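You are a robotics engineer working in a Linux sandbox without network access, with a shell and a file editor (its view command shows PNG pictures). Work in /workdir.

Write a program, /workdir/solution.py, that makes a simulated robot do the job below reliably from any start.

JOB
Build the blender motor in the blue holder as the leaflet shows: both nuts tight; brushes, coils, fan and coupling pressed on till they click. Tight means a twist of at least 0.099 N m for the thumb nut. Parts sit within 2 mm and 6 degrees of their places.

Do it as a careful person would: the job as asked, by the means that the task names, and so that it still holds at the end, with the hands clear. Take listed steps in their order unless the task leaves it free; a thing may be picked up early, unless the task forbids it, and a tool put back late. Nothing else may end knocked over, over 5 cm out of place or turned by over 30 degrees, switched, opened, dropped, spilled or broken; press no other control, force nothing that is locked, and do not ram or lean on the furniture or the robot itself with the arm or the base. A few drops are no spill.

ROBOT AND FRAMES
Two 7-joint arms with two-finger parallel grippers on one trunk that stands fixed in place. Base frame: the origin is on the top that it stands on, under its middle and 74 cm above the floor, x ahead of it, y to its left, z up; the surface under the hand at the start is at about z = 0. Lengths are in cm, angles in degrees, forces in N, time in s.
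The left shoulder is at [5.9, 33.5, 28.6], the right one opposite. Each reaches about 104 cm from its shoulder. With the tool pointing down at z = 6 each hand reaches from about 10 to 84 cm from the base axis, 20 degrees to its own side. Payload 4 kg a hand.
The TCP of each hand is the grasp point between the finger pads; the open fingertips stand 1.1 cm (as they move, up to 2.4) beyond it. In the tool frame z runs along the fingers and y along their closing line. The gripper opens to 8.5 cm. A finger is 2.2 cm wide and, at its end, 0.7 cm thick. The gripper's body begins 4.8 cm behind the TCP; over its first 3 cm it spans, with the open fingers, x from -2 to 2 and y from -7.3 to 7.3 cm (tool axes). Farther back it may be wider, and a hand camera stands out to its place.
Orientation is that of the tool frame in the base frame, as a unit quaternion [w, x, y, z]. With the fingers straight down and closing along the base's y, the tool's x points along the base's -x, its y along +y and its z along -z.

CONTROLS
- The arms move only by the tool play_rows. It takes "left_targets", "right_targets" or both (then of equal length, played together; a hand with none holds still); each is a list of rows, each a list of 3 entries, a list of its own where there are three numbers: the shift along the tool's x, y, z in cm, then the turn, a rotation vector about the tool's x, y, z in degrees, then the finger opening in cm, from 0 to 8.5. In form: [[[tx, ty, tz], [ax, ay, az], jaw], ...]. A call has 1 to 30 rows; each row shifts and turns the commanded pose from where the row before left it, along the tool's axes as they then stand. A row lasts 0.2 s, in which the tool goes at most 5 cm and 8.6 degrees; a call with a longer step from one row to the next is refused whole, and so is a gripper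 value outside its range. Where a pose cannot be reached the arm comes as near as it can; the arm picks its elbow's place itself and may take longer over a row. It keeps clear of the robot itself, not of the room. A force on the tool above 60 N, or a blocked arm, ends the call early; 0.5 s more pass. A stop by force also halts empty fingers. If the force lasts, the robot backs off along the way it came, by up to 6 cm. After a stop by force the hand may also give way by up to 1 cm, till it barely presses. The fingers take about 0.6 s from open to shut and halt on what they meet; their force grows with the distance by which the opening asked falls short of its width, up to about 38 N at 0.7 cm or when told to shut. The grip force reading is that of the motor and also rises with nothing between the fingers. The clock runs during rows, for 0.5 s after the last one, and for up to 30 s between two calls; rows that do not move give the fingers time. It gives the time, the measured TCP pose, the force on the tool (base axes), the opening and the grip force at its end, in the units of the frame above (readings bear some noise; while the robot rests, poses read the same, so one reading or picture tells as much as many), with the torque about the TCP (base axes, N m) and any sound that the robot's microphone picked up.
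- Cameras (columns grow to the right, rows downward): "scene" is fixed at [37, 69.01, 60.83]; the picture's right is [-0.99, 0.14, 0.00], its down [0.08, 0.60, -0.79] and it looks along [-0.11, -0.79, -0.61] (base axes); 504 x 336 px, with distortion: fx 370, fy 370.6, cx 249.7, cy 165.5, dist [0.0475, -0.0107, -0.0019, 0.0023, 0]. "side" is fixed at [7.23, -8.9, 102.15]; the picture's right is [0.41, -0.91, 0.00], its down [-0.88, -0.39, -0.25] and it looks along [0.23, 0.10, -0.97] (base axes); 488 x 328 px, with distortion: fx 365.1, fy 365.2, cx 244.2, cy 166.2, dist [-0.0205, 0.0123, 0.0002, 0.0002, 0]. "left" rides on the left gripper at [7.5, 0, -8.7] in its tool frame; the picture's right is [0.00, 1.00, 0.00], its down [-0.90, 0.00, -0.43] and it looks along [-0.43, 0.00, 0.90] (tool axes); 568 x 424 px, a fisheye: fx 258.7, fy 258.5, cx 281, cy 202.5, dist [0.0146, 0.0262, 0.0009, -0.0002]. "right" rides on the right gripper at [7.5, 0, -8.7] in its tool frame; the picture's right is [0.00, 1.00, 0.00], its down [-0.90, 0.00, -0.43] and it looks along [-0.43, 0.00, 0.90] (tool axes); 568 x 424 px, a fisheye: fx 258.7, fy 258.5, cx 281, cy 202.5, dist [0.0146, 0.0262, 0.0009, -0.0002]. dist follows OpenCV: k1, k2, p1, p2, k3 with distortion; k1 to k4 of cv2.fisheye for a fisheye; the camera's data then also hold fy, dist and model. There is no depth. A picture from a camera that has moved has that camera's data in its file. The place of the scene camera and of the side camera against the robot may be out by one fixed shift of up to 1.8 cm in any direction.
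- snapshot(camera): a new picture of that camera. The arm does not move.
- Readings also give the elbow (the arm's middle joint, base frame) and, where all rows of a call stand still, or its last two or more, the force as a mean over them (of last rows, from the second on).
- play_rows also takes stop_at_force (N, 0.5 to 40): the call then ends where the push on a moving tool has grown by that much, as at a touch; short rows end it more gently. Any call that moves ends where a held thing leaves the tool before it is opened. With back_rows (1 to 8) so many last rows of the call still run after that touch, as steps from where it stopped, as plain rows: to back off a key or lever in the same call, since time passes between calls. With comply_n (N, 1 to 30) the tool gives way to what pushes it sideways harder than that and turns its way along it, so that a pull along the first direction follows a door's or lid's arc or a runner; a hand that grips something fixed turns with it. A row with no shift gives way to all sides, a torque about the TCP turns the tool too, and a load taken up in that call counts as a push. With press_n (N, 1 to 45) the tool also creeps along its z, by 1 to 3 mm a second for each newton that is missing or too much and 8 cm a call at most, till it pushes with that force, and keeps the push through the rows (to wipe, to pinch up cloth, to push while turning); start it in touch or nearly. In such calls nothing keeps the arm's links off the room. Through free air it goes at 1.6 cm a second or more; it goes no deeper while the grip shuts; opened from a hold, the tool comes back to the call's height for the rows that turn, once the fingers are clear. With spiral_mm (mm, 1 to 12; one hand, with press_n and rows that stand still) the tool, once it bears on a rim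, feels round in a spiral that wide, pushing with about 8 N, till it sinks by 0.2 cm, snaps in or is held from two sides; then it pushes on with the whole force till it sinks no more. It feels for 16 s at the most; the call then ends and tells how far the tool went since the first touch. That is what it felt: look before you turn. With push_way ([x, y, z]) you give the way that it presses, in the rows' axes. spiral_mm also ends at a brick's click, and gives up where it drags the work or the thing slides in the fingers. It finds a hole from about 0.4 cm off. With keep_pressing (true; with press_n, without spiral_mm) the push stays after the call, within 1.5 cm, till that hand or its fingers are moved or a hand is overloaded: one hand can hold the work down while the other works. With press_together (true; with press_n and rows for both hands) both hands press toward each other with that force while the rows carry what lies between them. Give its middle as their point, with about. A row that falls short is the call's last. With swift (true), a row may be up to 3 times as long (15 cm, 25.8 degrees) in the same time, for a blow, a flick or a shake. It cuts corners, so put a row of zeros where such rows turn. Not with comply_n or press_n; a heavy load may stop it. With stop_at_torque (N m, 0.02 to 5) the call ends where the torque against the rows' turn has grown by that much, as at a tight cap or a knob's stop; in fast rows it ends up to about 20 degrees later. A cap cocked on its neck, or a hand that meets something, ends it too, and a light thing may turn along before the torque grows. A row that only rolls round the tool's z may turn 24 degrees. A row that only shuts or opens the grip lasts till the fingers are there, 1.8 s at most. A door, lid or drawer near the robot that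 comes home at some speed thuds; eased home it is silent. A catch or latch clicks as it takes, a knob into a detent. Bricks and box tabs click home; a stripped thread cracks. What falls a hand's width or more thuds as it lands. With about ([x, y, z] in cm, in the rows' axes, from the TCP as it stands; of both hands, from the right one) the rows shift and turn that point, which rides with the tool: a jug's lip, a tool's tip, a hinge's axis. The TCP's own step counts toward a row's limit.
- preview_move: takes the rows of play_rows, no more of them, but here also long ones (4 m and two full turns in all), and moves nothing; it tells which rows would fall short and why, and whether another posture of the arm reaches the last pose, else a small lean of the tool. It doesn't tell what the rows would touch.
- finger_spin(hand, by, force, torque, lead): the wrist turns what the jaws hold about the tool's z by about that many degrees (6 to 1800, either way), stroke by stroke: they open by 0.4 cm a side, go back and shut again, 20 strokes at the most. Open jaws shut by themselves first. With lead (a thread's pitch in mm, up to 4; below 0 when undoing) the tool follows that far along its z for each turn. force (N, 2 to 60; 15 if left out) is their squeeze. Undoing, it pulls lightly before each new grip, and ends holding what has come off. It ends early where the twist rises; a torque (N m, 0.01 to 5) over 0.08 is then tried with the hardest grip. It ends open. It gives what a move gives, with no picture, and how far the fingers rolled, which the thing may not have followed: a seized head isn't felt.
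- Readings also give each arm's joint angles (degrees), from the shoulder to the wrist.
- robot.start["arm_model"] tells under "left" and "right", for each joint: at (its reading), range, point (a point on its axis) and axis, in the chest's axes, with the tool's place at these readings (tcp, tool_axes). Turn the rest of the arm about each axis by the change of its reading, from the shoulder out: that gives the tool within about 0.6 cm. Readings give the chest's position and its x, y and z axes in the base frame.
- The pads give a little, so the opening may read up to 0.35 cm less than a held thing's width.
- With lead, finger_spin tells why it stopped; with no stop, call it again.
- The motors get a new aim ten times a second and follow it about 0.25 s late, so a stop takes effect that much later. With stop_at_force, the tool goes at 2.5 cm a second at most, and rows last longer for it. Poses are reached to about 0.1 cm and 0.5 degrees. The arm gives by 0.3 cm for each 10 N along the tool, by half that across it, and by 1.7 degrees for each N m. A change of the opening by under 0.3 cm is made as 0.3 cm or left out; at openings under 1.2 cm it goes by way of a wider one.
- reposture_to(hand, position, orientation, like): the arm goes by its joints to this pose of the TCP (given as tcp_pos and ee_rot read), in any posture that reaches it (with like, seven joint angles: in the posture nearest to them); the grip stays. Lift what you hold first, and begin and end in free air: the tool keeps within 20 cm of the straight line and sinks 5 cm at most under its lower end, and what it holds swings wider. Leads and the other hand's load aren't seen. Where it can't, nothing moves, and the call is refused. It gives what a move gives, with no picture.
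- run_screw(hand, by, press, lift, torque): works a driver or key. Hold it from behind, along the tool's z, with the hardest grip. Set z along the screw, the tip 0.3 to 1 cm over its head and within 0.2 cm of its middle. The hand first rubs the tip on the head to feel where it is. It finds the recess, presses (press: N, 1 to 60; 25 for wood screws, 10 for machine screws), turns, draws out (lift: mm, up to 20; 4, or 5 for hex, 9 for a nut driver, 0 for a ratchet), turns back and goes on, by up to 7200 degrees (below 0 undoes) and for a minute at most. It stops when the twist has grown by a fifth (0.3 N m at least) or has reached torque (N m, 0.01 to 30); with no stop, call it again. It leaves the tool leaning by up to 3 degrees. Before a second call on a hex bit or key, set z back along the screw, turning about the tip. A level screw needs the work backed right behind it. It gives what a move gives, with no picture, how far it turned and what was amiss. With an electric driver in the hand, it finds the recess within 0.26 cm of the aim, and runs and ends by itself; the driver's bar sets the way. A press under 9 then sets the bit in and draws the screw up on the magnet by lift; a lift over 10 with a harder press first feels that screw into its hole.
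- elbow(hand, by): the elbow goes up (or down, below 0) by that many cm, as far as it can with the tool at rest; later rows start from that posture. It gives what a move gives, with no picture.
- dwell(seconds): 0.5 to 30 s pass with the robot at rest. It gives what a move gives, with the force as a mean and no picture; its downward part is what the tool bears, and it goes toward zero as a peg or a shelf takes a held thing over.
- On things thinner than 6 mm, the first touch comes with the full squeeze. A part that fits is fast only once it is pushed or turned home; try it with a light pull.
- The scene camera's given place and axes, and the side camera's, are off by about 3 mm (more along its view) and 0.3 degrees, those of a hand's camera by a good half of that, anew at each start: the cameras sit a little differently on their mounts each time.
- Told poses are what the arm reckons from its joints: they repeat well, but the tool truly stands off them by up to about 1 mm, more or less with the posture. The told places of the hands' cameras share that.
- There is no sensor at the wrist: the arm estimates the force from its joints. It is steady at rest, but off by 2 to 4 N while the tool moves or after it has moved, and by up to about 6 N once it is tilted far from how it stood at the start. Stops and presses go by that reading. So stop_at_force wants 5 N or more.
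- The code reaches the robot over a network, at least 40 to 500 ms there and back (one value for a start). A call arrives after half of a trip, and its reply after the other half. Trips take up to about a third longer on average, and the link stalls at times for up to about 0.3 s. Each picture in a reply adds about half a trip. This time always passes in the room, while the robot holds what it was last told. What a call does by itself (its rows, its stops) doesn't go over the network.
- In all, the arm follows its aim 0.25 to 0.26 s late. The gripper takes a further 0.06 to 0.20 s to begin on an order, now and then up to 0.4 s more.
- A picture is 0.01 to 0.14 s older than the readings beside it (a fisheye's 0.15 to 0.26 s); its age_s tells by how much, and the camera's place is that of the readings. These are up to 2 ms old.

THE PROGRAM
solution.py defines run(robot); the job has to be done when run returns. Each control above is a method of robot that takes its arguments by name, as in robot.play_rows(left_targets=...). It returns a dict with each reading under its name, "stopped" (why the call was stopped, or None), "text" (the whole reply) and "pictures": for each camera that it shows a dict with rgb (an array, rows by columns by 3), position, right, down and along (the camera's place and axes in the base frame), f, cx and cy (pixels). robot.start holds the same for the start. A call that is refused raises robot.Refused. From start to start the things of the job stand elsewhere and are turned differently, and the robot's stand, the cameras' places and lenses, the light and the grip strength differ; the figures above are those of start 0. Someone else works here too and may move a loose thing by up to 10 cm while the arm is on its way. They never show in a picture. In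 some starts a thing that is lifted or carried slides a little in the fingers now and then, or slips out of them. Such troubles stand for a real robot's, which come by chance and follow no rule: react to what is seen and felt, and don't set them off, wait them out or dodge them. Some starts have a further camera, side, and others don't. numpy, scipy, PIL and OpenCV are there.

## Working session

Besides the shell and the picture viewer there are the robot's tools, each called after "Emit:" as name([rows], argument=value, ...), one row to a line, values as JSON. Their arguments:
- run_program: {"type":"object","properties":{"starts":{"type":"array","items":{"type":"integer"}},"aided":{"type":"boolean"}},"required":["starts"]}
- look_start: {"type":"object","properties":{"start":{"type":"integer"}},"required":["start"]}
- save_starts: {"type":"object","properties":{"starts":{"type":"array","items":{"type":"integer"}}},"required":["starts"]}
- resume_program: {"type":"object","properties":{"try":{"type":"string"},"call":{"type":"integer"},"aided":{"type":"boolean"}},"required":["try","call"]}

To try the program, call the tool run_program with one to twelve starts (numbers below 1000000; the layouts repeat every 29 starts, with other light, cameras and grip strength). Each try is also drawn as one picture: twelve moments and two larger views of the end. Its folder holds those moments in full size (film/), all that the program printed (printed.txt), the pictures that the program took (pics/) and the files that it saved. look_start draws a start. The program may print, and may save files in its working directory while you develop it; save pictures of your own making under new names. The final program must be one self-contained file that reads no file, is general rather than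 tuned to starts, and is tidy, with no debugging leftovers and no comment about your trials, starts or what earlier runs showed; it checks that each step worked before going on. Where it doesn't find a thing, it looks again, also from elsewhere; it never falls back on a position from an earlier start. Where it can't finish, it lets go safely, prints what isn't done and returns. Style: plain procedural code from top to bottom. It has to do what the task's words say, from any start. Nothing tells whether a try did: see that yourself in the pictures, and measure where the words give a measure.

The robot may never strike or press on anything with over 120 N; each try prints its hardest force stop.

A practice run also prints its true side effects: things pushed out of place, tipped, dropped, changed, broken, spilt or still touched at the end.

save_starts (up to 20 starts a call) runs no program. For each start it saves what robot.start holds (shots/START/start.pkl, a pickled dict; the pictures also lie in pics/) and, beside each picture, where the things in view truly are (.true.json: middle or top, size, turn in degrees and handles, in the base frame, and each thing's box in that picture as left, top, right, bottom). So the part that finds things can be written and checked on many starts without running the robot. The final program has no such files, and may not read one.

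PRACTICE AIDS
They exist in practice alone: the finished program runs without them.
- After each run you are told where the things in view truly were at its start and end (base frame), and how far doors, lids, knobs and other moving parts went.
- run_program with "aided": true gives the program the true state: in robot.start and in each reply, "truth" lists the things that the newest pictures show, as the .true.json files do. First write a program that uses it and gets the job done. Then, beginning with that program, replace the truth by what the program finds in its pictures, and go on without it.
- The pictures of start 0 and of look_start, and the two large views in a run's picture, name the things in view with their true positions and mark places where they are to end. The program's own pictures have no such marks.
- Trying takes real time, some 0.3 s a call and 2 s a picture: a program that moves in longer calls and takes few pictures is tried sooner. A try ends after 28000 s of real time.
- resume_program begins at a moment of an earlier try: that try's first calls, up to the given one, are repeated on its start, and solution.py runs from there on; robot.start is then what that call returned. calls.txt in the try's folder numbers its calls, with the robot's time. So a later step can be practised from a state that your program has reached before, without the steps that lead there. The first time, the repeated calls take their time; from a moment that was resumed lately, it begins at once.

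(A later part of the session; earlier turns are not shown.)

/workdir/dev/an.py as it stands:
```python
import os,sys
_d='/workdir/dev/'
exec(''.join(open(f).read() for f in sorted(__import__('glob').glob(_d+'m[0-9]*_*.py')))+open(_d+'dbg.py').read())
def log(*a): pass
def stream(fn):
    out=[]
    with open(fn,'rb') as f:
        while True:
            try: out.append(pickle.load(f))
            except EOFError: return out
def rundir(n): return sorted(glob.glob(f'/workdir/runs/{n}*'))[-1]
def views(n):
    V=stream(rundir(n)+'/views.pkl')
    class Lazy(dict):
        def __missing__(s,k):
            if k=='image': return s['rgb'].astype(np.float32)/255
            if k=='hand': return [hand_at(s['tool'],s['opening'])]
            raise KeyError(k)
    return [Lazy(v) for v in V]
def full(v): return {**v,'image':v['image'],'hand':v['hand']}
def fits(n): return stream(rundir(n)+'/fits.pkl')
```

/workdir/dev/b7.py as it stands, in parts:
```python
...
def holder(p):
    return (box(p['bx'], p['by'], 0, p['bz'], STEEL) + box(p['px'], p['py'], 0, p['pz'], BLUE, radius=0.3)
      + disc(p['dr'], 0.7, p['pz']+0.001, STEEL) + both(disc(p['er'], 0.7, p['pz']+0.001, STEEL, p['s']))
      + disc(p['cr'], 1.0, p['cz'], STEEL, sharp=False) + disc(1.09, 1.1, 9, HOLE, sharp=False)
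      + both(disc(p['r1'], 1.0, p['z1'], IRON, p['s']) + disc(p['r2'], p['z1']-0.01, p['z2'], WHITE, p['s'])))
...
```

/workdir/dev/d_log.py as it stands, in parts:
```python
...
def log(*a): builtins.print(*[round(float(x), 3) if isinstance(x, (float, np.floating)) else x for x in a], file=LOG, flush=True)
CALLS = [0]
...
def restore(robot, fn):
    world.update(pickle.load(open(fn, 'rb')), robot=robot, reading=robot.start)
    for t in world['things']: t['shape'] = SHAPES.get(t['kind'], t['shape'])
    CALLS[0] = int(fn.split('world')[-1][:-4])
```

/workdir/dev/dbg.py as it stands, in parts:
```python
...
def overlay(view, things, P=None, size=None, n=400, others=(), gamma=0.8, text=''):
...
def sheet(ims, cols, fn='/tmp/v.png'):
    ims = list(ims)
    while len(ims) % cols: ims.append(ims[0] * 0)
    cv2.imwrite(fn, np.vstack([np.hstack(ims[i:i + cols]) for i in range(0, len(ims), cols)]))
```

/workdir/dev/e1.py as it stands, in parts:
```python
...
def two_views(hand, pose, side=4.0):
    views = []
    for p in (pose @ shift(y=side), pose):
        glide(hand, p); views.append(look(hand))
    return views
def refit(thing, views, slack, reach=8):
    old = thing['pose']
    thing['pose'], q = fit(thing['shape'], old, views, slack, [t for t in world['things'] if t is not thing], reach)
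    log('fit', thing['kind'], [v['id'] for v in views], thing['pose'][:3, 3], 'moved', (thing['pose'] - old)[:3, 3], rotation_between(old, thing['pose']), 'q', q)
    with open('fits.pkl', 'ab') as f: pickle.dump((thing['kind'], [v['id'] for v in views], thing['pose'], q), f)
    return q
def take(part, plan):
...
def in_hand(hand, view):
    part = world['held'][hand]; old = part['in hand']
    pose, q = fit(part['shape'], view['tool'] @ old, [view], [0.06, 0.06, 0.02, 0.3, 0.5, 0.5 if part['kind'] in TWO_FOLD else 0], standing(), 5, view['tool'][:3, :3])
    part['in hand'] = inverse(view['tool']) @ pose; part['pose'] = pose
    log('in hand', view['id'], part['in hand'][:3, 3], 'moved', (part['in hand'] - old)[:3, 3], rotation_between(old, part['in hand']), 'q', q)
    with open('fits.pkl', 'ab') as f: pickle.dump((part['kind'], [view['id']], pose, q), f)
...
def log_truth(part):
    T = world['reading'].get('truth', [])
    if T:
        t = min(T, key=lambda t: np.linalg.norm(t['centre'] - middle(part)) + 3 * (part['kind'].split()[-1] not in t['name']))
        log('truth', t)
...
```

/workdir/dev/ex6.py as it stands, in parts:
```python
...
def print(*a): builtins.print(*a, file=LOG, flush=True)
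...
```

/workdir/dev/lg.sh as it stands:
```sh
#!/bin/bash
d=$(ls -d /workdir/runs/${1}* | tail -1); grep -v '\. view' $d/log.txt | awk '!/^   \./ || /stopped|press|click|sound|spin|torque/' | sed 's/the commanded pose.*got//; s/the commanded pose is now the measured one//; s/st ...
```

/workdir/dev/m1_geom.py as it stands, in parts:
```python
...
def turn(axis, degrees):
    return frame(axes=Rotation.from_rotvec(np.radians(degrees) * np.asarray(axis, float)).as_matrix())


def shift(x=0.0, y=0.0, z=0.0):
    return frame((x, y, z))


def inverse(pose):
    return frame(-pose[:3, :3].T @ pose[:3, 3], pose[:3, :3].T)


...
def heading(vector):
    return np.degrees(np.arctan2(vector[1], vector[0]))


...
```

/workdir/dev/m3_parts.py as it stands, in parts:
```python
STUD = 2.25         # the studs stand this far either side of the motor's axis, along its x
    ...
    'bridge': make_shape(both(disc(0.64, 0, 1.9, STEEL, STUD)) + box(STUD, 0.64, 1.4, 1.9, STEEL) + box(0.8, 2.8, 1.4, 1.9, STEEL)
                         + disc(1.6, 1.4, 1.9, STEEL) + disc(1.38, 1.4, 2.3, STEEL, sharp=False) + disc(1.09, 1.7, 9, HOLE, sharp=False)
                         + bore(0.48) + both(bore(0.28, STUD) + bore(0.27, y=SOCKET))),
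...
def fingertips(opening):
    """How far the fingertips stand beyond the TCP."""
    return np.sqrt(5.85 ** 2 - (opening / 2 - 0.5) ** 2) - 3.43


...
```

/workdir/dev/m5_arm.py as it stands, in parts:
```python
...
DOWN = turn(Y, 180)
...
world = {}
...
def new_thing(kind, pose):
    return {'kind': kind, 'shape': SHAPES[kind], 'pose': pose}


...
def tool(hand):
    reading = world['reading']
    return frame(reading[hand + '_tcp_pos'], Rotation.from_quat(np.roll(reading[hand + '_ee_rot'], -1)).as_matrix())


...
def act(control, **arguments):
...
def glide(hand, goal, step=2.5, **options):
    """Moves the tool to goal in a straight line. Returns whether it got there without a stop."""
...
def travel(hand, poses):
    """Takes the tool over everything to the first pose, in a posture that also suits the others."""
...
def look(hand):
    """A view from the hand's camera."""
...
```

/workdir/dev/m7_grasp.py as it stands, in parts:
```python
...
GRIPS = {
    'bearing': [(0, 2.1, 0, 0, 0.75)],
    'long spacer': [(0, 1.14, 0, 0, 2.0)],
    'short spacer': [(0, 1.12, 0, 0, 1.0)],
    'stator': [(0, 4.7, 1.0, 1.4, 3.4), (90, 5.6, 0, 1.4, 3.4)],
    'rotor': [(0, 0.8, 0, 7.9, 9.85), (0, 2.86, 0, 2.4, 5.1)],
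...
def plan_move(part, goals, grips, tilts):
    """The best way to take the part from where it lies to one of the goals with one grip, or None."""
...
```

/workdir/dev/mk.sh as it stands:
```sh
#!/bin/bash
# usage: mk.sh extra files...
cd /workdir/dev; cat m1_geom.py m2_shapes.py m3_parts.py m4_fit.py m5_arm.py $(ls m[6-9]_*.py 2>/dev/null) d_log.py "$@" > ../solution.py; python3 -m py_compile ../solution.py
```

```bash
cd /workdir/dev; ./lg.sh 014 260 | grep -v '^fit [^h].*\[[0-9]*, [0-9]*\] ' | grep -v "planned" | grep -v '^right_\|^left_\|^chest'; tail -40 ../runs/014*/log.txt | grep '^   \. [0-9]' | cut -c1-200; ls ../runs/014*/*.pkl
cat > t5.py <<'E'
exec(open('an.py').read())
n=sys.argv[1]; ids=eval(sys.argv[2]); P=np.array(eval(sys.argv[3]),float); size=float(sys.argv[4]); kinds=sys.argv[5].split(',') if len(sys.argv)>5 else []
V=views(n); print(len(V))
sheet([overlay(full(V[i]),[new_thing(k,p) for k,p in V[i]['things'] if k in kinds and np.linalg.norm(p[:3,3]-P)<size],P,size,400,text=str(i)) for i in ids],4)
E
python3 t5.py 014 "[4,5,6,7,8,15,16,17,-5,-4,-2,-1]" "[50,-5,9.5]" 9
```

```text
plan bridge ('right', array([0.42, 0.  , 0.  , 1.  ]), 'yaws', -1, 0)
fit bridge [0, 1, 2] [19.03  0.82  0.46] moved [0.   0.   0.02] [ 0.   -0.   -0.04] q 0.536
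in hand 3 [ 0.02 -0.02  3.13] moved [-0.01  0.01 -0.  ] [ 0.11 -0.22 -0.05] q 0.653
in hand 5 [ 0.01 -0.01  3.13] moved [-0.01  0.01  0.  ] [ 0.13 -0.1   0.02] q 0.654
fit holder [4, 5] [50.01 -5.    0.01] moved [-0.07 -0.02  0.  ] [-0.02  0.03 -0.07] q 0.588
left [-0.01  0.    0.04]
fit bridge [8] [50.03 -5.02  7.16] moved [0.03 0.01 0.05] [ 0.   -0.02  0.08] q 0.685
truth {'name': 'bridge bracket', 'centre': [50.0, -5.0, 8.2], 'size': [5.8, 5.6, 2.3], 'yaw': 0.0, 'tilt': 0, 'foot_top_z': [7.1, 9.4]}
plan bearing ('right', array([2.07, 0.  , 0.  , 0.53]), 'yaws', 29, 30)
fit bearing [9, 10, 11] [64.04 -7.72  0.54] moved [0.02 0.   0.03] [-0. -0.  0.] q 0.737
in hand 12 [ 0.07 -0.01  2.75] moved [ 0.    0.01 -0.  ] [-0.01 -0.02 -0.  ] q 0.66
in hand 14 [ 0.07 -0.01  2.74] moved [ 0.  0. -0.] [ 0.   -0.07 -0.  ] q 0.693
fit holder [13, 14] [50.02 -4.99  0.06] moved [0.01 0.01 0.05] [-0.03  0.04  0.  ] q 0.679
left [ 0.   -0.03  0.43]
fit bearing [17] [49.99 -5.06  8.92] moved [-0.03 -0.04  0.05] [-0.02 -0.01  0.  ] q 0.664
truth {'name': 'shaft bearing', 'centre': [50.0, -5.0, 9.4], 'size': [2.1, 2.1, 0.8], 'yaw': -16.0, 'tilt': 0, 'foot_top_z': [9.0, 9.8]}
plan nut ('right', array([0.69, 0.  , 0.4 , 1.  ]), 'yaws', 29, 0)
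fit nut [18, 19, 20] [65.75 -1.75  0.44] moved [0.   0.01 0.02] [ 0.  0. -0.] q 0.624
in hand 21 [-0.38 -0.01  2.54] moved [-0.02 -0.04 -0.  ] [ 0.01  0.03 -0.  ] q 0.538
in hand 23 [-0.4  -0.02  2.54] moved [-0.02 -0.01 -0.  ] [ 0.    0.02 -0.  ] q 0.542
fit holder [22, 23] [49.95 -5.02  0.02] moved [-0.07 -0.03 -0.04] [-0.01  0.05  0.16] q 0.528
   . 291 t449 play r 9 {'stop_at_force': 5} [52.64 -5.1  12.04] F [0. 1. 0.] w 1.27 35.3   8 : TOUCH; 
left [ 0.04 -0.03  0.49]
truth {'name': 'thumb nut', 'centre': [52.3, -5.1, 10.2], 'size': [1.3, 1.3, 1.4], 'yaw': -45.0, 'tilt': 0, 'foot_top_z': [9.5, 10.9]}
   . 293 t464 fing r 0 {'by': 90, 'lead': 0.8, 'torque': 0.13} [52.52 -5.12 12.03] F [3. 1. 0.] w 1.99 0.0  the twist at the wrist rose to the torque asked for fingers rolled: 79.0 | strokes: 2 | stopped: the twist at the wrist rose to the torque asked for
clock: 463.9
fingers rolled: 79.0
strokes: 2
stopped: the twist at the wrist rose to the torque asked for
truth {'name': 'thumb nut', 'centre': [52.1, -5.0, 10.2], 'size': [1.3, 1.3, 1.4], 'yaw': -133.0, 'tilt': 1, 'foot_top_z': [9.5, 10.9]}
   . 284 t442 play r 3  [52.62 -5.06 15.6 ] F [ 1. -0.  0.] w 1.27 34.8   
   . 285 t443 play r 3  [52.65 -8.06 14.64] F [0. 1. 0.] w 1.27 34.9   
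   . 287 t445 play r 3  [52.62 -5.03 14.56] F [ 0.  2. -0.] w 1.27 34.9   
   . 289 t446 play r 2  [52.6  -5.04 12.66] F [ 0.  2. -1.] w 1.27 34.8   
   . 291 t449 play r 9 {'stop_at_force': 5} [52.64 -5.1  12.04] F [0. 1. 0.] w 1.27 35.3  stopped in row 8 (right hand): the force on the tool changed by as much as was asked; the commanded pose now l
   . 293 t464 fing r 0 {'by': 90, 'lead': 0.8, 'torque': 0.13} [52.52 -5.12 12.03] F [3. 1. 0.] w 1.99 0.0  the twist at the wrist rose to the torque asked for fingers rolled: 79.0 | strokes: 2 | stop
../runs/014_start11/fits.pkl
../runs/014_start11/views.pkl
../runs/014_start11/world243.pkl
../runs/014_start11/world268.pkl
../runs/014_start11/world290.pkl
../runs/014_start11/world292.pkl
27
```

View /tmp/v.png

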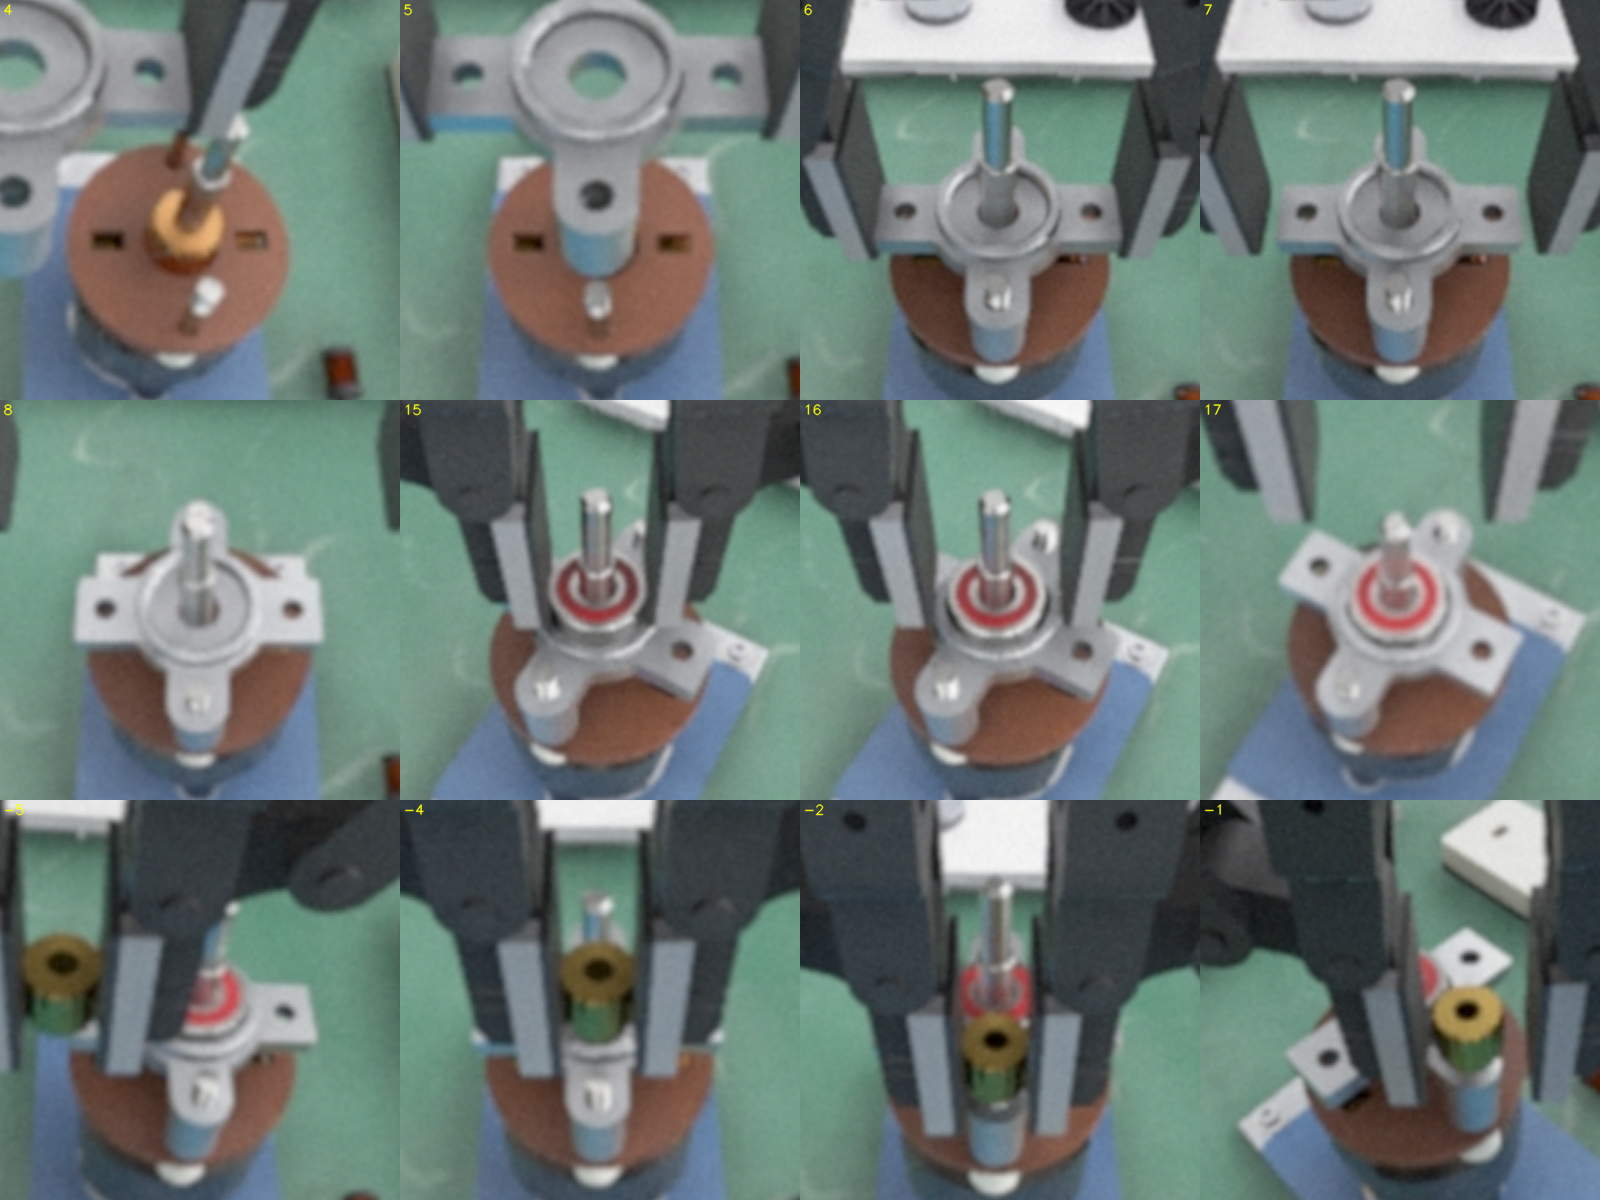

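```bash
cd /workdir/dev; sed -i "s/disc(1.38, 1.4, 2.3, STEEL, sharp=False) + disc(1.09, 1.7, 9, HOLE, sharp=False)/disc(1.38, 1.4, 2.3, STEEL, sharp=False) + disc(1.09, 1.9, 9, HOLE, sharp=False)/" m3_parts.py; cat > e2.py <<'E'
def save(): pickle.dump({k: v for k, v in world.items() if k != 'robot'}, open('world%d.pkl' % CALLS[0], 'wb'))
def run(robot):
    restore(robot, '/workdir/runs/014_start11/world268.pkl')
    part = [t for t in world['things'] if t['kind'] == 'nut'][0]; holder = world['holder']
    goals = [holder['pose'] @ shift(STUD, 0, 9.0) @ turn(Z, a) for a in (0, 180)]
    plan = plan_move(part, goals, GRIPS['nut'], [(0, 0)])
    plan['hold'] = shift(z=0.9 + fingertips(1.3)) @ DOWN
    take(part, plan); hand = plan['hand']
    local = inverse(holder['pose']) @ plan['goal']
    at = lambda h: shift(z=h) @ holder['pose'] @ local @ inverse(part['in hand'])
    travel(hand, [at(4), at(0)])
    views = two_views(hand, at(3.0), 3)
    in_hand(hand, views[-1])
    refit(holder, views, [0.1, 0.1, 0.1, 0.1, 0.1, 0.3])
    glide(hand, at(1.1)); look(hand)
    world['x'] = dict(hand=hand, local=local); save()
    glide(hand, at(0), 0.15, stop_at_force=5)
    log('left', (part['pose'] - holder['pose'] @ local)[:3, 3]); look(hand); log_truth(part)
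    save()
    for by in (30, 40, 80, 160, 360, 360):
        r = act('finger_spin', hand=hand, by=by, lead=0.8, torque=0.13); log('yaw', heading(tool(hand)[:3, 0]), r[hand + '_ft_torque'])
        look(hand); log_truth(part)
E
./mk.sh e1.py e2.py
```

```text
(no output)
```

Emit:
resume_program(try="014_start11", call=268, aided=true)

```text
start 11: the program ran to its end; ended at 489 s after 36 calls; force stops 0; side effects: mo nut0 is still touched; mo rotor is still touched; picture: runs/015_start11/film.png
truly, at the start (base frame, cm): wound stator middle [19.0, -8.7, 2.5], turned -1.0 degrees; wound rotor middle [49.7, 7.9, 6.7], turned -2.0 degrees; brush plate middle [29.0, -8.8, 1.3], turned -1.0 degrees; bridge bracket middle [19.1, 0.8, 1.6], turned -1.0 degrees; shaft bearing middle [62.3, -13.7, 0.8], turned -16.0 degrees; long spacer middle [68.6, -15.5, 1.4], turned -16.0 degrees; short spacer middle [74.8, -17.3, 0.9], turned -16.0 degrees; shaft bearing middle [64.0, -7.7, 0.8], turned -16.0 degrees; long spacer middle [70.3, -9.5, 1.4], turned -16.0 degrees; short spacer middle [76.5, -11.3, 0.9], turned -16.0 degrees; thumb nut middle [65.8, -1.7, 1.1], turned -16.0 degrees; carbon brush middle [28.1, 25.1, 0.6], turned 63.0 degrees; choke coil middle [26.2, 5.2, 1.4], turned -105.0 degrees; thumb nut middle [72.0, -3.5, 1.1], turned -16.0 degrees; carbon brush middle [69.8, 7.4, 0.6], turned -95.0 degrees; choke coil middle [52.3, 1.5, 0.6], turned -1.0 degrees
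truly, at the end (base frame, cm): wound stator middle [50.6, -5.5, 4.8], turned 0.0 degrees; wound rotor middle [50.9, -5.9, 7.1], turned -15.0 degrees; brush plate middle [50.9, -5.9, 7.2], turned 0.0 degrees; bridge bracket middle [51.1, -6.1, 8.5], turned 0.0 degrees; long spacer middle [52.4, -5.2, 2.2], turned -9.0 degrees; short spacer middle [53.0, -5.8, 6.2], turned 58.0 degrees; shaft bearing middle [51.2, -6.3, 9.6], turned -27.0 degrees; thumb nut middle [53.5, -6.3, 10.1], turned 164.0 degrees; carbon brush middle [28.1, 25.1, 0.6], turned 63.0 degrees; choke coil middle [26.1, 5.2, 1.4], turned -112.0 degrees; thumb nut middle [72.0, -3.5, 1.1], turned -16.0 degrees; carbon brush middle [69.8, 7.4, 0.6], turned -95.0 degrees; choke coil middle [52.3, 1.5, 0.6], turned -1.0 degrees; cooling fan middle [29.1, 0.7, 0.9], turned -1.0 degrees; star coupling middle [78.3, -5.3, 1.3], turned -16.0 degrees; front bracket middle [50.6, -5.6, 5.5], turned 0.0 degrees
```

```bash
cd /workdir/dev; ./lg.sh 015 260 | tail -22;  ls ../runs/015*/*.pkl
```

```text
fit holder [4, 5] [50.01 -5.02 -0.  ] moved [-0.01 -0.02 -0.06] [0.02 0.01 0.22] q 0.498
   . 291 t448 play r 9 {'stop_at_force': 5} [52.22 -5.02 12.76] F [-1.  2.  1.] w 1.27 34.3   8 : TOUCH; 
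left [0.02 0.06 0.49]
truth {'name': 'thumb nut', 'centre': [52.3, -5.0, 10.2], 'size': [1.3, 1.3, 1.4], 'yaw': -45.0, 'tilt': 0, 'foot_top_z': [9.5, 10.9]}
   . 293 t454 fing r 0 {'by': 30, 'lead': 0.8, 'torque': 0.13} [52.26 -5.1  12.73] F [ 0. -0. -1.] w 1.99 0.0   fingers rolled: 30.0 | strokes: 1
yaw -29.546 [0.07, 0.2, -0.01]
truth {'name': 'thumb nut', 'centre': [52.3, -5.0, 10.2], 'size': [1.3, 1.3, 1.4], 'yaw': -75.0, 'tilt': 0, 'foot_top_z': [9.5, 10.9]}
   . 295 t460 fing r 0 {'by': 40, 'lead': 0.8, 'torque': 0.13} [52.3  -5.01 12.76] F [ 1.  1. -0.] w 1.99 0.2   fingers rolled: 40.0 | strokes: 1
yaw -69.637 [-0.27, 0.07, 0.01]
truth {'name': 'thumb nut', 'centre': [52.2, -5.1, 10.2], 'size': [1.3, 1.3, 1.4], 'yaw': -114.0, 'tilt': 0, 'foot_top_z': [9.5, 10.9]}
   . 297 t467 fing r 0 {'by': 80, 'lead': 0.8, 'torque': 0.13} [52.26 -5.06 12.73] F [ 1.  0. -0.] w 1.99 0.1   fingers rolled: 80.0 | strokes: 2
yaw -149.731 [0.18, 0.2, 0.04]
truth {'name': 'thumb nut', 'centre': [52.2, -5.1, 10.1], 'size': [1.3, 1.3, 1.4], 'yaw': 165.0, 'tilt': 0, 'foot_top_z': [9.4, 10.8]}
   . 299 t483 fing r 0 {'by': 160, 'lead': 0.8, 'torque': 0.13} [52.2  -5.1  12.64] F [-0.  3. -1.] w 0.0 28.3  the grip shut on nothing fingers rolled: 0.0 | strokes: 0 | stopped: the grip shut on nothing
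yaw -29.656 [-0.25, 0.07, -0.01]
truth {'name': 'thumb nut', 'centre': [53.5, -6.3, 10.1], 'size': [1.3, 1.3, 1.4], 'yaw': 163.0, 'tilt': 11, 'foot_top_z': [9.2, 10.9]}
   . 301 t486 fing r 0 {'by': 360, 'lead': 0.8, 'torque': 0.13} [52.2  -5.1  12.64] F [-1.  3. -1.] w 0.0 27.6  the jaws are shut, and hold nothing fingers rolled: 0.0 | strokes: 0 | stopped: the jaws are shut, and hold nothing
yaw -29.656 [-0.25, 0.07, 0.01]
truth {'name': 'thumb nut', 'centre': [53.5, -6.3, 10.1], 'size': [1.3, 1.3, 1.4], 'yaw': 164.0, 'tilt': 11, 'foot_top_z': [9.2, 10.9]}
   . 303 t488 fing r 0 {'by': 360, 'lead': 0.8, 'torque': 0.13} [52.2  -5.1  12.64] F [-1.  3. -1.] w 0.0 28.4  the jaws are shut, and hold nothing fingers rolled: 0.0 | strokes: 0 | stopped: the jaws are shut, and hold nothing
yaw -29.656 [-0.26, 0.06, 0.02]
truth {'name': 'thumb nut', 'centre': [53.5, -6.3, 10.1], 'size': [1.3, 1.3, 1.4], 'yaw': 164.0, 'tilt': 11, 'foot_top_z': [9.2, 10.9]}
../runs/015_start11/fits.pkl
../runs/015_start11/views.pkl
../runs/015_start11/world290.pkl
../runs/015_start11/world292.pkl
```

```bash
cd /workdir/dev; cat > e2.py <<'E'
def save(): pickle.dump({k: v for k, v in world.items() if k != 'robot'}, open('world%d.pkl' % CALLS[0], 'wb'))
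def run(robot):
    restore(robot, '/workdir/runs/015_start11/world292.pkl')
    hand = world['x']['hand']; part = world['held'][hand]; world['held'][hand] = None
    roll = lambda a, n, jaw: [[[0, 0, 0], [0, 0, a / n], jaw]] * n
    act('play_rows', **{hand + '_targets': roll(40, 4, 0)})
    for k in range(40):
        act('play_rows', **{hand + '_targets': roll(0, 1, 1.9) + roll(-80, 4, 1.9) + roll(0, 2, 1.9) + roll(0, 1, 0)})
        if k % 3 == 0:
            save(); look(hand); log_truth(part)
        r = act('play_rows', **{hand + '_targets': roll(80, 8, 0)}, stop_at_torque=0.06)
        log('stroke', k, 'yaw', heading(tool(hand)[:3, 0]), r[hand + '_ft_torque'], r[hand + '_ft_force'], r[hand + '_gripper_width'], r['stopped'])
        if r['stopped']:
            log(r['text']); break
    look(hand); log_truth(part); save()
E
./mk.sh e1.py e2.py
```

```text
(no output)
```

Emit:
resume_program(try="015_start11", call=292, aided=true)

```text
start 11: the program ran to its end; ended at 455 s after 5 calls; force stops 0; side effects: mo nut0 is still touched; picture: runs/016_start11/film.png
truly, at the start (base frame, cm): wound stator middle [19.0, -8.7, 2.5], turned -1.0 degrees; wound rotor middle [49.7, 7.9, 6.7], turned -2.0 degrees; brush plate middle [29.0, -8.8, 1.3], turned -1.0 degrees; bridge bracket middle [19.1, 0.8, 1.6], turned -1.0 degrees; shaft bearing middle [62.3, -13.7, 0.8], turned -16.0 degrees; long spacer middle [68.6, -15.5, 1.4], turned -16.0 degrees; short spacer middle [74.8, -17.3, 0.9], turned -16.0 degrees; shaft bearing middle [64.0, -7.7, 0.8], turned -16.0 degrees; long spacer middle [70.3, -9.5, 1.4], turned -16.0 degrees; short spacer middle [76.5, -11.3, 0.9], turned -16.0 degrees; thumb nut middle [65.8, -1.7, 1.1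], turned -16.0 degrees; carbon brush middle [28.1, 25.1, 0.6], turned 63.0 degrees; choke coil middle [26.2, 5.2, 1.4], turned -105.0 degrees; thumb nut middle [72.0, -3.5, 1.1], turned -16.0 degrees; carbon brush middle [69.8, 7.4, 0.6], turned -95.0 degrees; choke coil middle [52.3, 1.5, 0.6], turned -1.0 degrees
truly, at the end (base frame, cm): wound stator middle [50.1, -5.1, 4.4], turned 0.0 degrees; wound rotor middle [50.1, -5.0, 6.8], turned -15.0 degrees; brush plate middle [50.1, -5.0, 6.9], turned 0.0 degrees; bridge bracket middle [50.1, -5.1, 8.2], turned 0.0 degrees; long spacer middle [52.3, -5.0, 2.1], turned -9.0 degrees; short spacer middle [52.3, -5.1, 6.2], turned 60.0 degrees; shaft bearing middle [50.1, -5.1, 9.4], turned -15.0 degrees; thumb nut middle [52.3, -5.0, 10.1], turned -97.0 degrees; carbon brush middle [28.1, 25.1, 0.6], turned 63.0 degrees; choke coil middle [26.1, 5.2, 1.4], turned -112.0 degrees; thumb nut middle [72.0, -3.5, 1.1], turned -16.0 degrees; carbon brush middle [69.8, 7.4, 0.6], turned -95.0 degrees; choke coil middle [52.3, 1.5, 0.6], turned -1.0 degrees; cooling fan middle [29.1, 0.7, 0.9], turned -1.0 degrees; star coupling middle [78.3, -5.3, 1.3], turned -16.0 degrees; front bracket middle [50.0, -5.0, 5.2], turned 0.0 degrees
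```

```bash
cd /workdir/dev; ./lg.sh 016 200 | grep -v '^left_\|^chest' | tail -70;  ls ../runs/016*/*.pkl
```

```text
truth {'name': 'thumb nut', 'centre': [52.3, -5.0, 10.1], 'size': [1.3, 1.3, 1.4], 'yaw': -85.0, 'tilt': 0, 'foot_top_z': [9.4, 10.8]}
   . 296 t455 play r 8 {'stop_at_torque': 0.06} [52.24 -5.09 12.74] F [-0.  1.  0.] w 1.32 34.8   3 : the torque grew by the amount asked;  stopped in row 3 (right hand): the torque grew by the amount
stroke 0 yaw 33.355 [-0.12, 0.08, 0.06] [-0.1, 1.2, 0.1] 1.32  3 : the torque grew by the amount asked; 
clock: 454.8
right_tcp_pos: [52.24, -5.09, 12.74]
right_ee_rot: [0.0, 0.958, 0.287, 0.001]
right_ft_force: [-0.1, 1.2, 0.1]
right_ft_torque: [-0.12, 0.08, 0.06]
right_gripper_width: 1.32
right_finger_force: 34.8
right_joint angles: [4.9, 51.4, -51.3, 80.5, 41.3, 67.7, -27.8]
right_elbow: [38.5, -31.01, 55.19]
right joints allow a turn about the tool's z of: [220.0, -220.0]
 3 : the torque grew by the amount asked; 
truth {'name': 'thumb nut', 'centre': [52.3, -5.0, 10.1], 'size': [1.3, 1.3, 1.4], 'yaw': -97.0, 'tilt': 0, 'foot_top_z': [9.4, 10.8]}
../runs/016_start11/views.pkl
../runs/016_start11/world294.pkl
../runs/016_start11/world297.pkl
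```

```bash
cd /workdir/dev; sed -i 's/stop_at_torque=0.06/stop_at_torque=0.16/; s/log(r\[.text.\]); break/break/' e2.py; ./mk.sh e1.py e2.py
```

```text
(no output)
```

Emit:
resume_program(try="015_start11", call=292, aided=true)

```text
start 11: the program ran to its end; ended at 497 s after 19 calls; force stops 0; side effects: mo nut0 is still touched; picture: runs/017_start11/film.png
truly, at the start (base frame, cm): wound stator middle [19.0, -8.7, 2.5], turned -1.0 degrees; wound rotor middle [49.7, 7.9, 6.7], turned -2.0 degrees; brush plate middle [29.0, -8.8, 1.3], turned -1.0 degrees; bridge bracket middle [19.1, 0.8, 1.6], turned -1.0 degrees; shaft bearing middle [62.3, -13.7, 0.8], turned -16.0 degrees; long spacer middle [68.6, -15.5, 1.4], turned -16.0 degrees; short spacer middle [74.8, -17.3, 0.9], turned -16.0 degrees; shaft bearing middle [64.0, -7.7, 0.8], turned -16.0 degrees; long spacer middle [70.3, -9.5, 1.4], turned -16.0 degrees; short spacer middle [76.5, -11.3, 0.9], turned -16.0 degrees; thumb nut middle [65.8, -1.7, 1.1], turned -16.0 degrees; carbon brush middle [28.1, 25.1, 0.6], turned 63.0 degrees; choke coil middle [26.2, 5.2, 1.4], turned -105.0 degrees; thumb nut middle [72.0, -3.5, 1.1], turned -16.0 degrees; carbon brush middle [69.8, 7.4, 0.6], turned -95.0 degrees; choke coil middle [52.3, 1.5, 0.6], turned -1.0 degrees
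truly, at the end (base frame, cm): wound stator middle [50.0, -5.0, 4.4], turned -1.0 degrees; wound rotor middle [50.1, -5.0, 6.8], turned -16.0 degrees; brush plate middle [50.1, -5.0, 6.9], turned -1.0 degrees; bridge bracket middle [50.0, -5.0, 8.2], turned -1.0 degrees; long spacer middle [52.3, -5.0, 2.1], turned -10.0 degrees; short spacer middle [52.3, -5.1, 6.2], turned 59.0 degrees; shaft bearing middle [50.1, -5.0, 9.4], turned -16.0 degrees; thumb nut middle [52.3, -5.0, 10.0], turned 98.0 degrees; carbon brush middle [28.1, 25.1, 0.6], turned 63.0 degrees; choke coil middle [26.1, 5.2, 1.4], turned -112.0 degrees; thumb nut middle [72.0, -3.5, 1.1], turned -16.0 degrees; carbon brush middle [69.8, 7.4, 0.6], turned -95.0 degrees; choke coil middle [52.3, 1.5, 0.6], turned -1.0 degrees; cooling fan middle [29.1, 0.7, 0.9], turned -1.0 degrees; star coupling middle [78.3, -5.3, 1.3], turned -16.0 degrees; front bracket middle [50.0, -5.0, 5.2], turned -1.0 degrees
```

```bash
cd /workdir/dev; ./lg.sh 017 200 | grep -v '^left_\|^chest' | grep -v '^   \.' | sed "s/'name'.*'centre'://; s/'size.*'yaw'/yaw/" | tail -70;  ls ../runs/017*/*.pkl | tr '\n' ' '
```

```text
truth { [52.3, -5.0, 10.1], yaw: -85.0, 'tilt': 0, 'foot_top_z': [9.4, 10.8]}
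stroke 0 yaw -39.77 [-0.08, 0.24, 0.12] [1.5, 2.1, -1.0] 1.36 None
stroke 1 yaw -39.623 [0.02, 0.24, -0.05] [-0.4, 1.4, -0.2] 1.4 None
stroke 2 yaw -39.516 [-0.11, 0.0, -0.03] [0.5, 1.3, 1.9] 1.4 None
truth { [52.3, -5.0, 10.1], yaw: 39.0, 'tilt': 0, 'foot_top_z': [9.4, 10.8]}
stroke 3 yaw -39.624 [-0.12, 0.26, 0.08] [0.5, 1.4, -0.6] 1.32 None
stroke 4 yaw -39.77 [0.03, 0.07, 0.11] [0.4, 0.8, 0.0] 1.36 None
stroke 5 yaw -39.624 [-0.05, -0.05, -0.05] [0.6, 0.5, 0.2] 1.4 None
truth { [52.3, -5.0, 10.1], yaw: 158.0, 'tilt': 0, 'foot_top_z': [9.3, 10.8]}
stroke 6 yaw -19.697 [-0.13, 0.29, 0.04] [0.6, 0.9, 0.4] 1.4  7 : the torque grew by the amount asked; 
truth { [52.3, -5.0, 10.0], yaw: 98.0, 'tilt': 0, 'foot_top_z': [9.3, 10.7]}
../runs/017_start11/views.pkl ../runs/017_start11/world294.pkl ../runs/017_start11/world301.pkl ../runs/017_start11/world308.pkl ../runs/017_start11/world311.pkl 
```

```bash
cd /workdir/dev; cat > e2.py <<'E'
def save(): pickle.dump({k: v for k, v in world.items() if k != 'robot'}, open('world%d.pkl' % CALLS[0], 'wb'))
def run(robot):
    restore(robot, '/workdir/runs/017_start11/world311.pkl')
    hand = world['x']['hand']; part = [t for t in world['things'] if t['kind'] == 'nut'][0]
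    roll = lambda a, n, jaw: [[[0, 0, 0], [0, 0, a / n], jaw]] * n
    a = -40 - heading(tool(hand)[:3, 0])
    act('play_rows', **{hand + '_targets': roll(-a, 2, 0)})
    for k in range(26):
        act('play_rows', **{hand + '_targets': roll(0, 1, 1.9) + roll(-80, 4, 1.9) + roll(0, 2, 1.9) + roll(0, 1, 0)})
        if k % 3 == 0 or k > 13:
            save(); look(hand); log_truth(part)
        r = act('play_rows', **{hand + '_targets': roll(80, 8, 0)}, stop_at_torque=0.8)
        log('stroke', k, CALLS[0], 'yaw', heading(tool(hand)[:3, 0]), r[hand + '_ft_torque'], r[hand + '_ft_force'], r[hand + '_gripper_width'], r['stopped'], [l for l in r['text'].split('\n') if 'sound' in l or 'hear' in l])
        if r['stopped']:
            break
    look(hand); log_truth(part); save()
E
./mk.sh e1.py e2.py
```

```text
(no output)
```

Emit:
resume_program(try="017_start11", call=311, aided=true)

```text
start 11: the program ran to its end; ended at 606 s after 47 calls; force stops 0; side effects: mo nut0 is still touched; picture: runs/018_start11/film.png
truly, at the start (base frame, cm): wound stator middle [19.0, -8.7, 2.5], turned -1.0 degrees; wound rotor middle [49.7, 7.9, 6.7], turned -2.0 degrees; brush plate middle [29.0, -8.8, 1.3], turned -1.0 degrees; bridge bracket middle [19.1, 0.8, 1.6], turned -1.0 degrees; shaft bearing middle [62.3, -13.7, 0.8], turned -16.0 degrees; long spacer middle [68.6, -15.5, 1.4], turned -16.0 degrees; short spacer middle [74.8, -17.3, 0.9], turned -16.0 degrees; shaft bearing middle [64.0, -7.7, 0.8], turned -16.0 degrees; long spacer middle [70.3, -9.5, 1.4], turned -16.0 degrees; short spacer middle [76.5, -11.3, 0.9], turned -16.0 degrees; thumb nut middle [65.8, -1.7, 1.1], turned -16.0 degrees; carbon brush middle [28.1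, 25.1, 0.6], turned 63.0 degrees; choke coil middle [26.2, 5.2, 1.4], turned -105.0 degrees; thumb nut middle [72.0, -3.5, 1.1], turned -16.0 degrees; carbon brush middle [69.8, 7.4, 0.6], turned -95.0 degrees; choke coil middle [52.3, 1.5, 0.6], turned -1.0 degrees
truly, at the end (base frame, cm): wound stator middle [50.0, -5.0, 4.4], turned -2.0 degrees; wound rotor middle [50.1, -5.0, 6.8], turned -16.0 degrees; brush plate middle [50.0, -5.0, 6.9], turned -2.0 degrees; bridge bracket middle [50.0, -5.0, 8.2], turned -2.0 degrees; long spacer middle [52.3, -5.0, 2.1], turned -10.0 degrees; short spacer middle [52.2, -5.1, 6.2], turned 59.0 degrees; shaft bearing middle [50.0, -5.0, 9.4], turned -15.0 degrees; thumb nut middle [52.3, -5.1, 9.7], turned 127.0 degrees; carbon brush middle [28.1, 25.1, 0.6], turned 63.0 degrees; choke coil middle [26.1, 5.2, 1.4], turned -112.0 degrees; thumb nut middle [72.0, -3.5, 1.1], turned -16.0 degrees; carbon brush middle [69.8, 7.4, 0.6], turned -95.0 degrees; choke coil middle [52.3, 1.5, 0.6], turned -1.0 degrees; cooling fan middle [29.1, 0.7, 0.9], turned -1.0 degrees; star coupling middle [78.3, -5.3, 1.3], turned -16.0 degrees; front bracket middle [50.0, -5.0, 5.2], turned -2.0 degrees
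```

```bash
cd /workdir/dev; ./lg.sh 018 200 | grep -v '^left_\|^chest' | grep -v '^   \.' | sed "s/'name'.*'centre'://; s/'size.*'yaw'/yaw/" | tail -70;  ls ../runs/018*/*.pkl | sed 's/.*world//' | tr '\n' ' '
```

```text
truth { [52.3, -5.0, 10.0], yaw: 82.0, 'tilt': 0, 'foot_top_z': [9.3, 10.7]}
stroke 0 315 yaw -40.241 [-0.2, 0.12, 0.05] [0.2, 2.4, 0.1] 1.32 None []
stroke 1 317 yaw -39.985 [0.05, 0.05, 0.11] [1.2, 0.0, 0.0] 1.32 None []
stroke 2 319 yaw -40.133 [-0.1, 0.21, 0.14] [1.6, 1.9, -0.4] 1.36 None []
truth { [52.3, -5.0, 10.0], yaw: -161.0, 'tilt': 0, 'foot_top_z': [9.3, 10.7]}
stroke 3 322 yaw -40.24 [-0.28, 0.06, 0.0] [0.3, 2.6, -0.1] 1.4 None []
stroke 4 324 yaw -40.241 [-0.09, 0.06, -0.06] [0.6, 1.0, 2.0] 1.32 None []
stroke 5 326 yaw -39.986 [-0.2, 0.11, -0.02] [0.0, 1.5, 0.3] 1.32 None []
truth { [52.2, -5.0, 9.9], yaw: -37.0, 'tilt': 0, 'foot_top_z': [9.2, 10.6]}
stroke 6 329 yaw -40.348 [-0.09, 0.23, -0.08] [2.2, 1.4, 2.7] 1.36 None []
stroke 7 331 yaw -40.241 [-0.12, 0.06, -0.02] [1.2, 1.5, 0.0] 1.4 None []
stroke 8 333 yaw -40.24 [-0.01, 0.0, 0.11] [-0.1, 0.8, 0.7] 1.36 None []
truth { [52.2, -5.0, 9.9], yaw: 83.0, 'tilt': 0, 'foot_top_z': [9.2, 10.6]}
stroke 9 336 yaw -40.24 [0.09, 0.03, 0.06] [0.6, 1.5, 0.5] 1.32 None []
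stroke 10 338 yaw -40.133 [-0.27, 0.14, 0.05] [0.4, 1.8, 0.5] 1.32 None []
stroke 11 340 yaw -40.347 [-0.07, 0.1, 0.13] [-1.0, 1.2, 4.0] 0.0 None []
truth { [52.2, -5.0, 9.8], yaw: -163.0, 'tilt': 0, 'foot_top_z': [9.1, 10.5]}
stroke 12 343 yaw -40.388 [0.08, 0.07, 0.11] [0.2, 0.1, 3.3] 0.0 None []
stroke 13 345 yaw -40.24 [0.06, -0.02, 0.1] [0.2, 0.7, 3.5] 0.0 None []
truth { [52.3, -5.1, 9.8], yaw: 37.0, 'tilt': 0, 'foot_top_z': [9.1, 10.5]}
stroke 14 348 yaw -40.348 [-0.21, 0.09, 0.09] [0.8, 1.6, 2.2] 0.0 None []
truth { [52.2, -5.1, 9.8], yaw: -41.0, 'tilt': 0, 'foot_top_z': [9.1, 10.5]}
stroke 15 351 yaw -40.348 [-0.1, -0.01, -0.09] [1.6, 1.9, 1.7] 0.0 None []
truth { [52.2, -5.1, 9.7], yaw: -118.0, 'tilt': 0, 'foot_top_z': [9.0, 10.4]}
stroke 16 354 yaw -40.24 [-0.15, 0.11, 0.12] [2.3, -0.3, 2.6] 0.0 None []
truth { [52.3, -5.1, 9.7], yaw: 161.0, 'tilt': 0, 'foot_top_z': [9.0, 10.4]}
stroke 17 357 yaw -3.323 [0.08, 0.03, -0.13] [0.6, 0.0, 2.3] 0.0  5 : the held thing left the tool;  []
truth { [52.3, -5.1, 9.7], yaw: 127.0, 'tilt': 0, 'foot_top_z': [9.0, 10.4]}
../runs/018_start11/views.pkl 313.pkl 320.pkl 327.pkl 334.pkl 341.pkl 346.pkl 349.pkl 352.pkl 355.pkl 358.pkl 
```

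```bash
cd /workdir/dev; cat > e2.py <<'E'
def save(): pickle.dump({k: v for k, v in world.items() if k != 'robot'}, open('world%d.pkl' % CALLS[0], 'wb'))
def run(robot):
    restore(robot, '/workdir/runs/018_start11/world352.pkl')
    hand = world['x']['hand']; part = [t for t in world['things'] if t['kind'] == 'nut'][0]
    roll = lambda a, n, jaw: [[[0, 0, 0], [0, 0, a / n], jaw]] * n
    act('play_rows', **{hand + '_targets': roll(0, 2, 1.9) + [[[0, 0, 0.42], [0, 0, 0], 1.9]] + roll(0, 2, 1.9) + roll(0, 1, 0)})
    for k in range(7):
        save()
        for j in range(8):
            r = act('play_rows', **{hand + '_targets': roll(10, 2, 0)}, stop_at_torque=0.9)
            look(hand); T = [t for t in world['reading']['truth'] if t['name'] == 'thumb nut' and t['centre'][2] > 5][0]
            log('stroke', k, CALLS[0], 'yaw', round(heading(tool(hand)[:3, 0]), 1), r[hand + '_ft_torque'], r[hand + '_ft_force'], r[hand + '_gripper_width'], r['stopped'], [l for l in r['text'].split('\n') if 'sound' in l or 'hear' in l], T['yaw'], T['foot_top_z'][0])
            if r['stopped']: return
        act('play_rows', **{hand + '_targets': roll(0, 1, 1.9) + roll(-80, 4, 1.9) + roll(0, 2, 1.9) + roll(0, 1, 0)})
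E
./mk.sh e1.py e2.py
```

```text
(no output)
```

Emit:
resume_program(try="018_start11", call=352, aided=true)

```text
start 11: the program ran to its end; ended at 701 s after 120 calls; force stops 0; side effects: mo nut0 is still touched; picture: runs/019_start11/film.png
truly, at the start (base frame, cm): wound stator middle [19.0, -8.7, 2.5], turned -1.0 degrees; wound rotor middle [49.7, 7.9, 6.7], turned -2.0 degrees; brush plate middle [29.0, -8.8, 1.3], turned -1.0 degrees; bridge bracket middle [19.1, 0.8, 1.6], turned -1.0 degrees; shaft bearing middle [62.3, -13.7, 0.8], turned -16.0 degrees; long spacer middle [68.6, -15.5, 1.4], turned -16.0 degrees; short spacer middle [74.8, -17.3, 0.9], turned -16.0 degrees; shaft bearing middle [64.0, -7.7, 0.8], turned -16.0 degrees; long spacer middle [70.3, -9.5, 1.4], turned -16.0 degrees; short spacer middle [76.5, -11.3, 0.9], turned -16.0 degrees; thumb nut middle [65.8, -1.7, 1.1], turned -16.0 degrees; carbon brush middle [28.1, 25.1, 0.6], turned 63.0 degrees; choke coil middle [26.2, 5.2, 1.4], turned -105.0 degrees; thumb nut middle [72.0, -3.5, 1.1], turned -16.0 degrees; carbon brush middle [69.8, 7.4, 0.6], turned -95.0 degrees; choke coil middle [52.3, 1.5, 0.6], turned -1.0 degrees
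truly, at the end (base frame, cm): wound stator middle [50.0, -5.0, 4.4], turned -1.0 degrees; wound rotor middle [50.0, -5.0, 6.8], turned -16.0 degrees; brush plate middle [50.0, -5.0, 6.9], turned -1.0 degrees; bridge bracket middle [50.0, -4.9, 8.2], turned -1.0 degrees; long spacer middle [52.3, -5.0, 2.1], turned -10.0 degrees; short spacer middle [52.2, -5.0, 6.2], turned 59.0 degrees; shaft bearing middle [50.0, -4.9, 9.4], turned -16.0 degrees; long spacer middle [47.8, -4.9, 2.1], turned 0.0 degrees; thumb nut middle [52.2, -5.0, 9.7], turned -103.0 degrees; carbon brush middle [28.1, 25.1, 0.6], turned 63.0 degrees; choke coil middle [26.1, 5.2, 1.4], turned -112.0 degrees; thumb nut middle [72.0, -3.5, 1.1], turned -16.0 degrees; carbon brush middle [69.8, 7.4, 0.6], turned -95.0 degrees; choke coil middle [52.3, 1.5, 0.6], turned -1.0 degrees; cooling fan middle [29.1, 0.7, 0.9], turned -1.0 degrees; star coupling middle [78.3, -5.3, 1.3], turned -16.0 degrees
```

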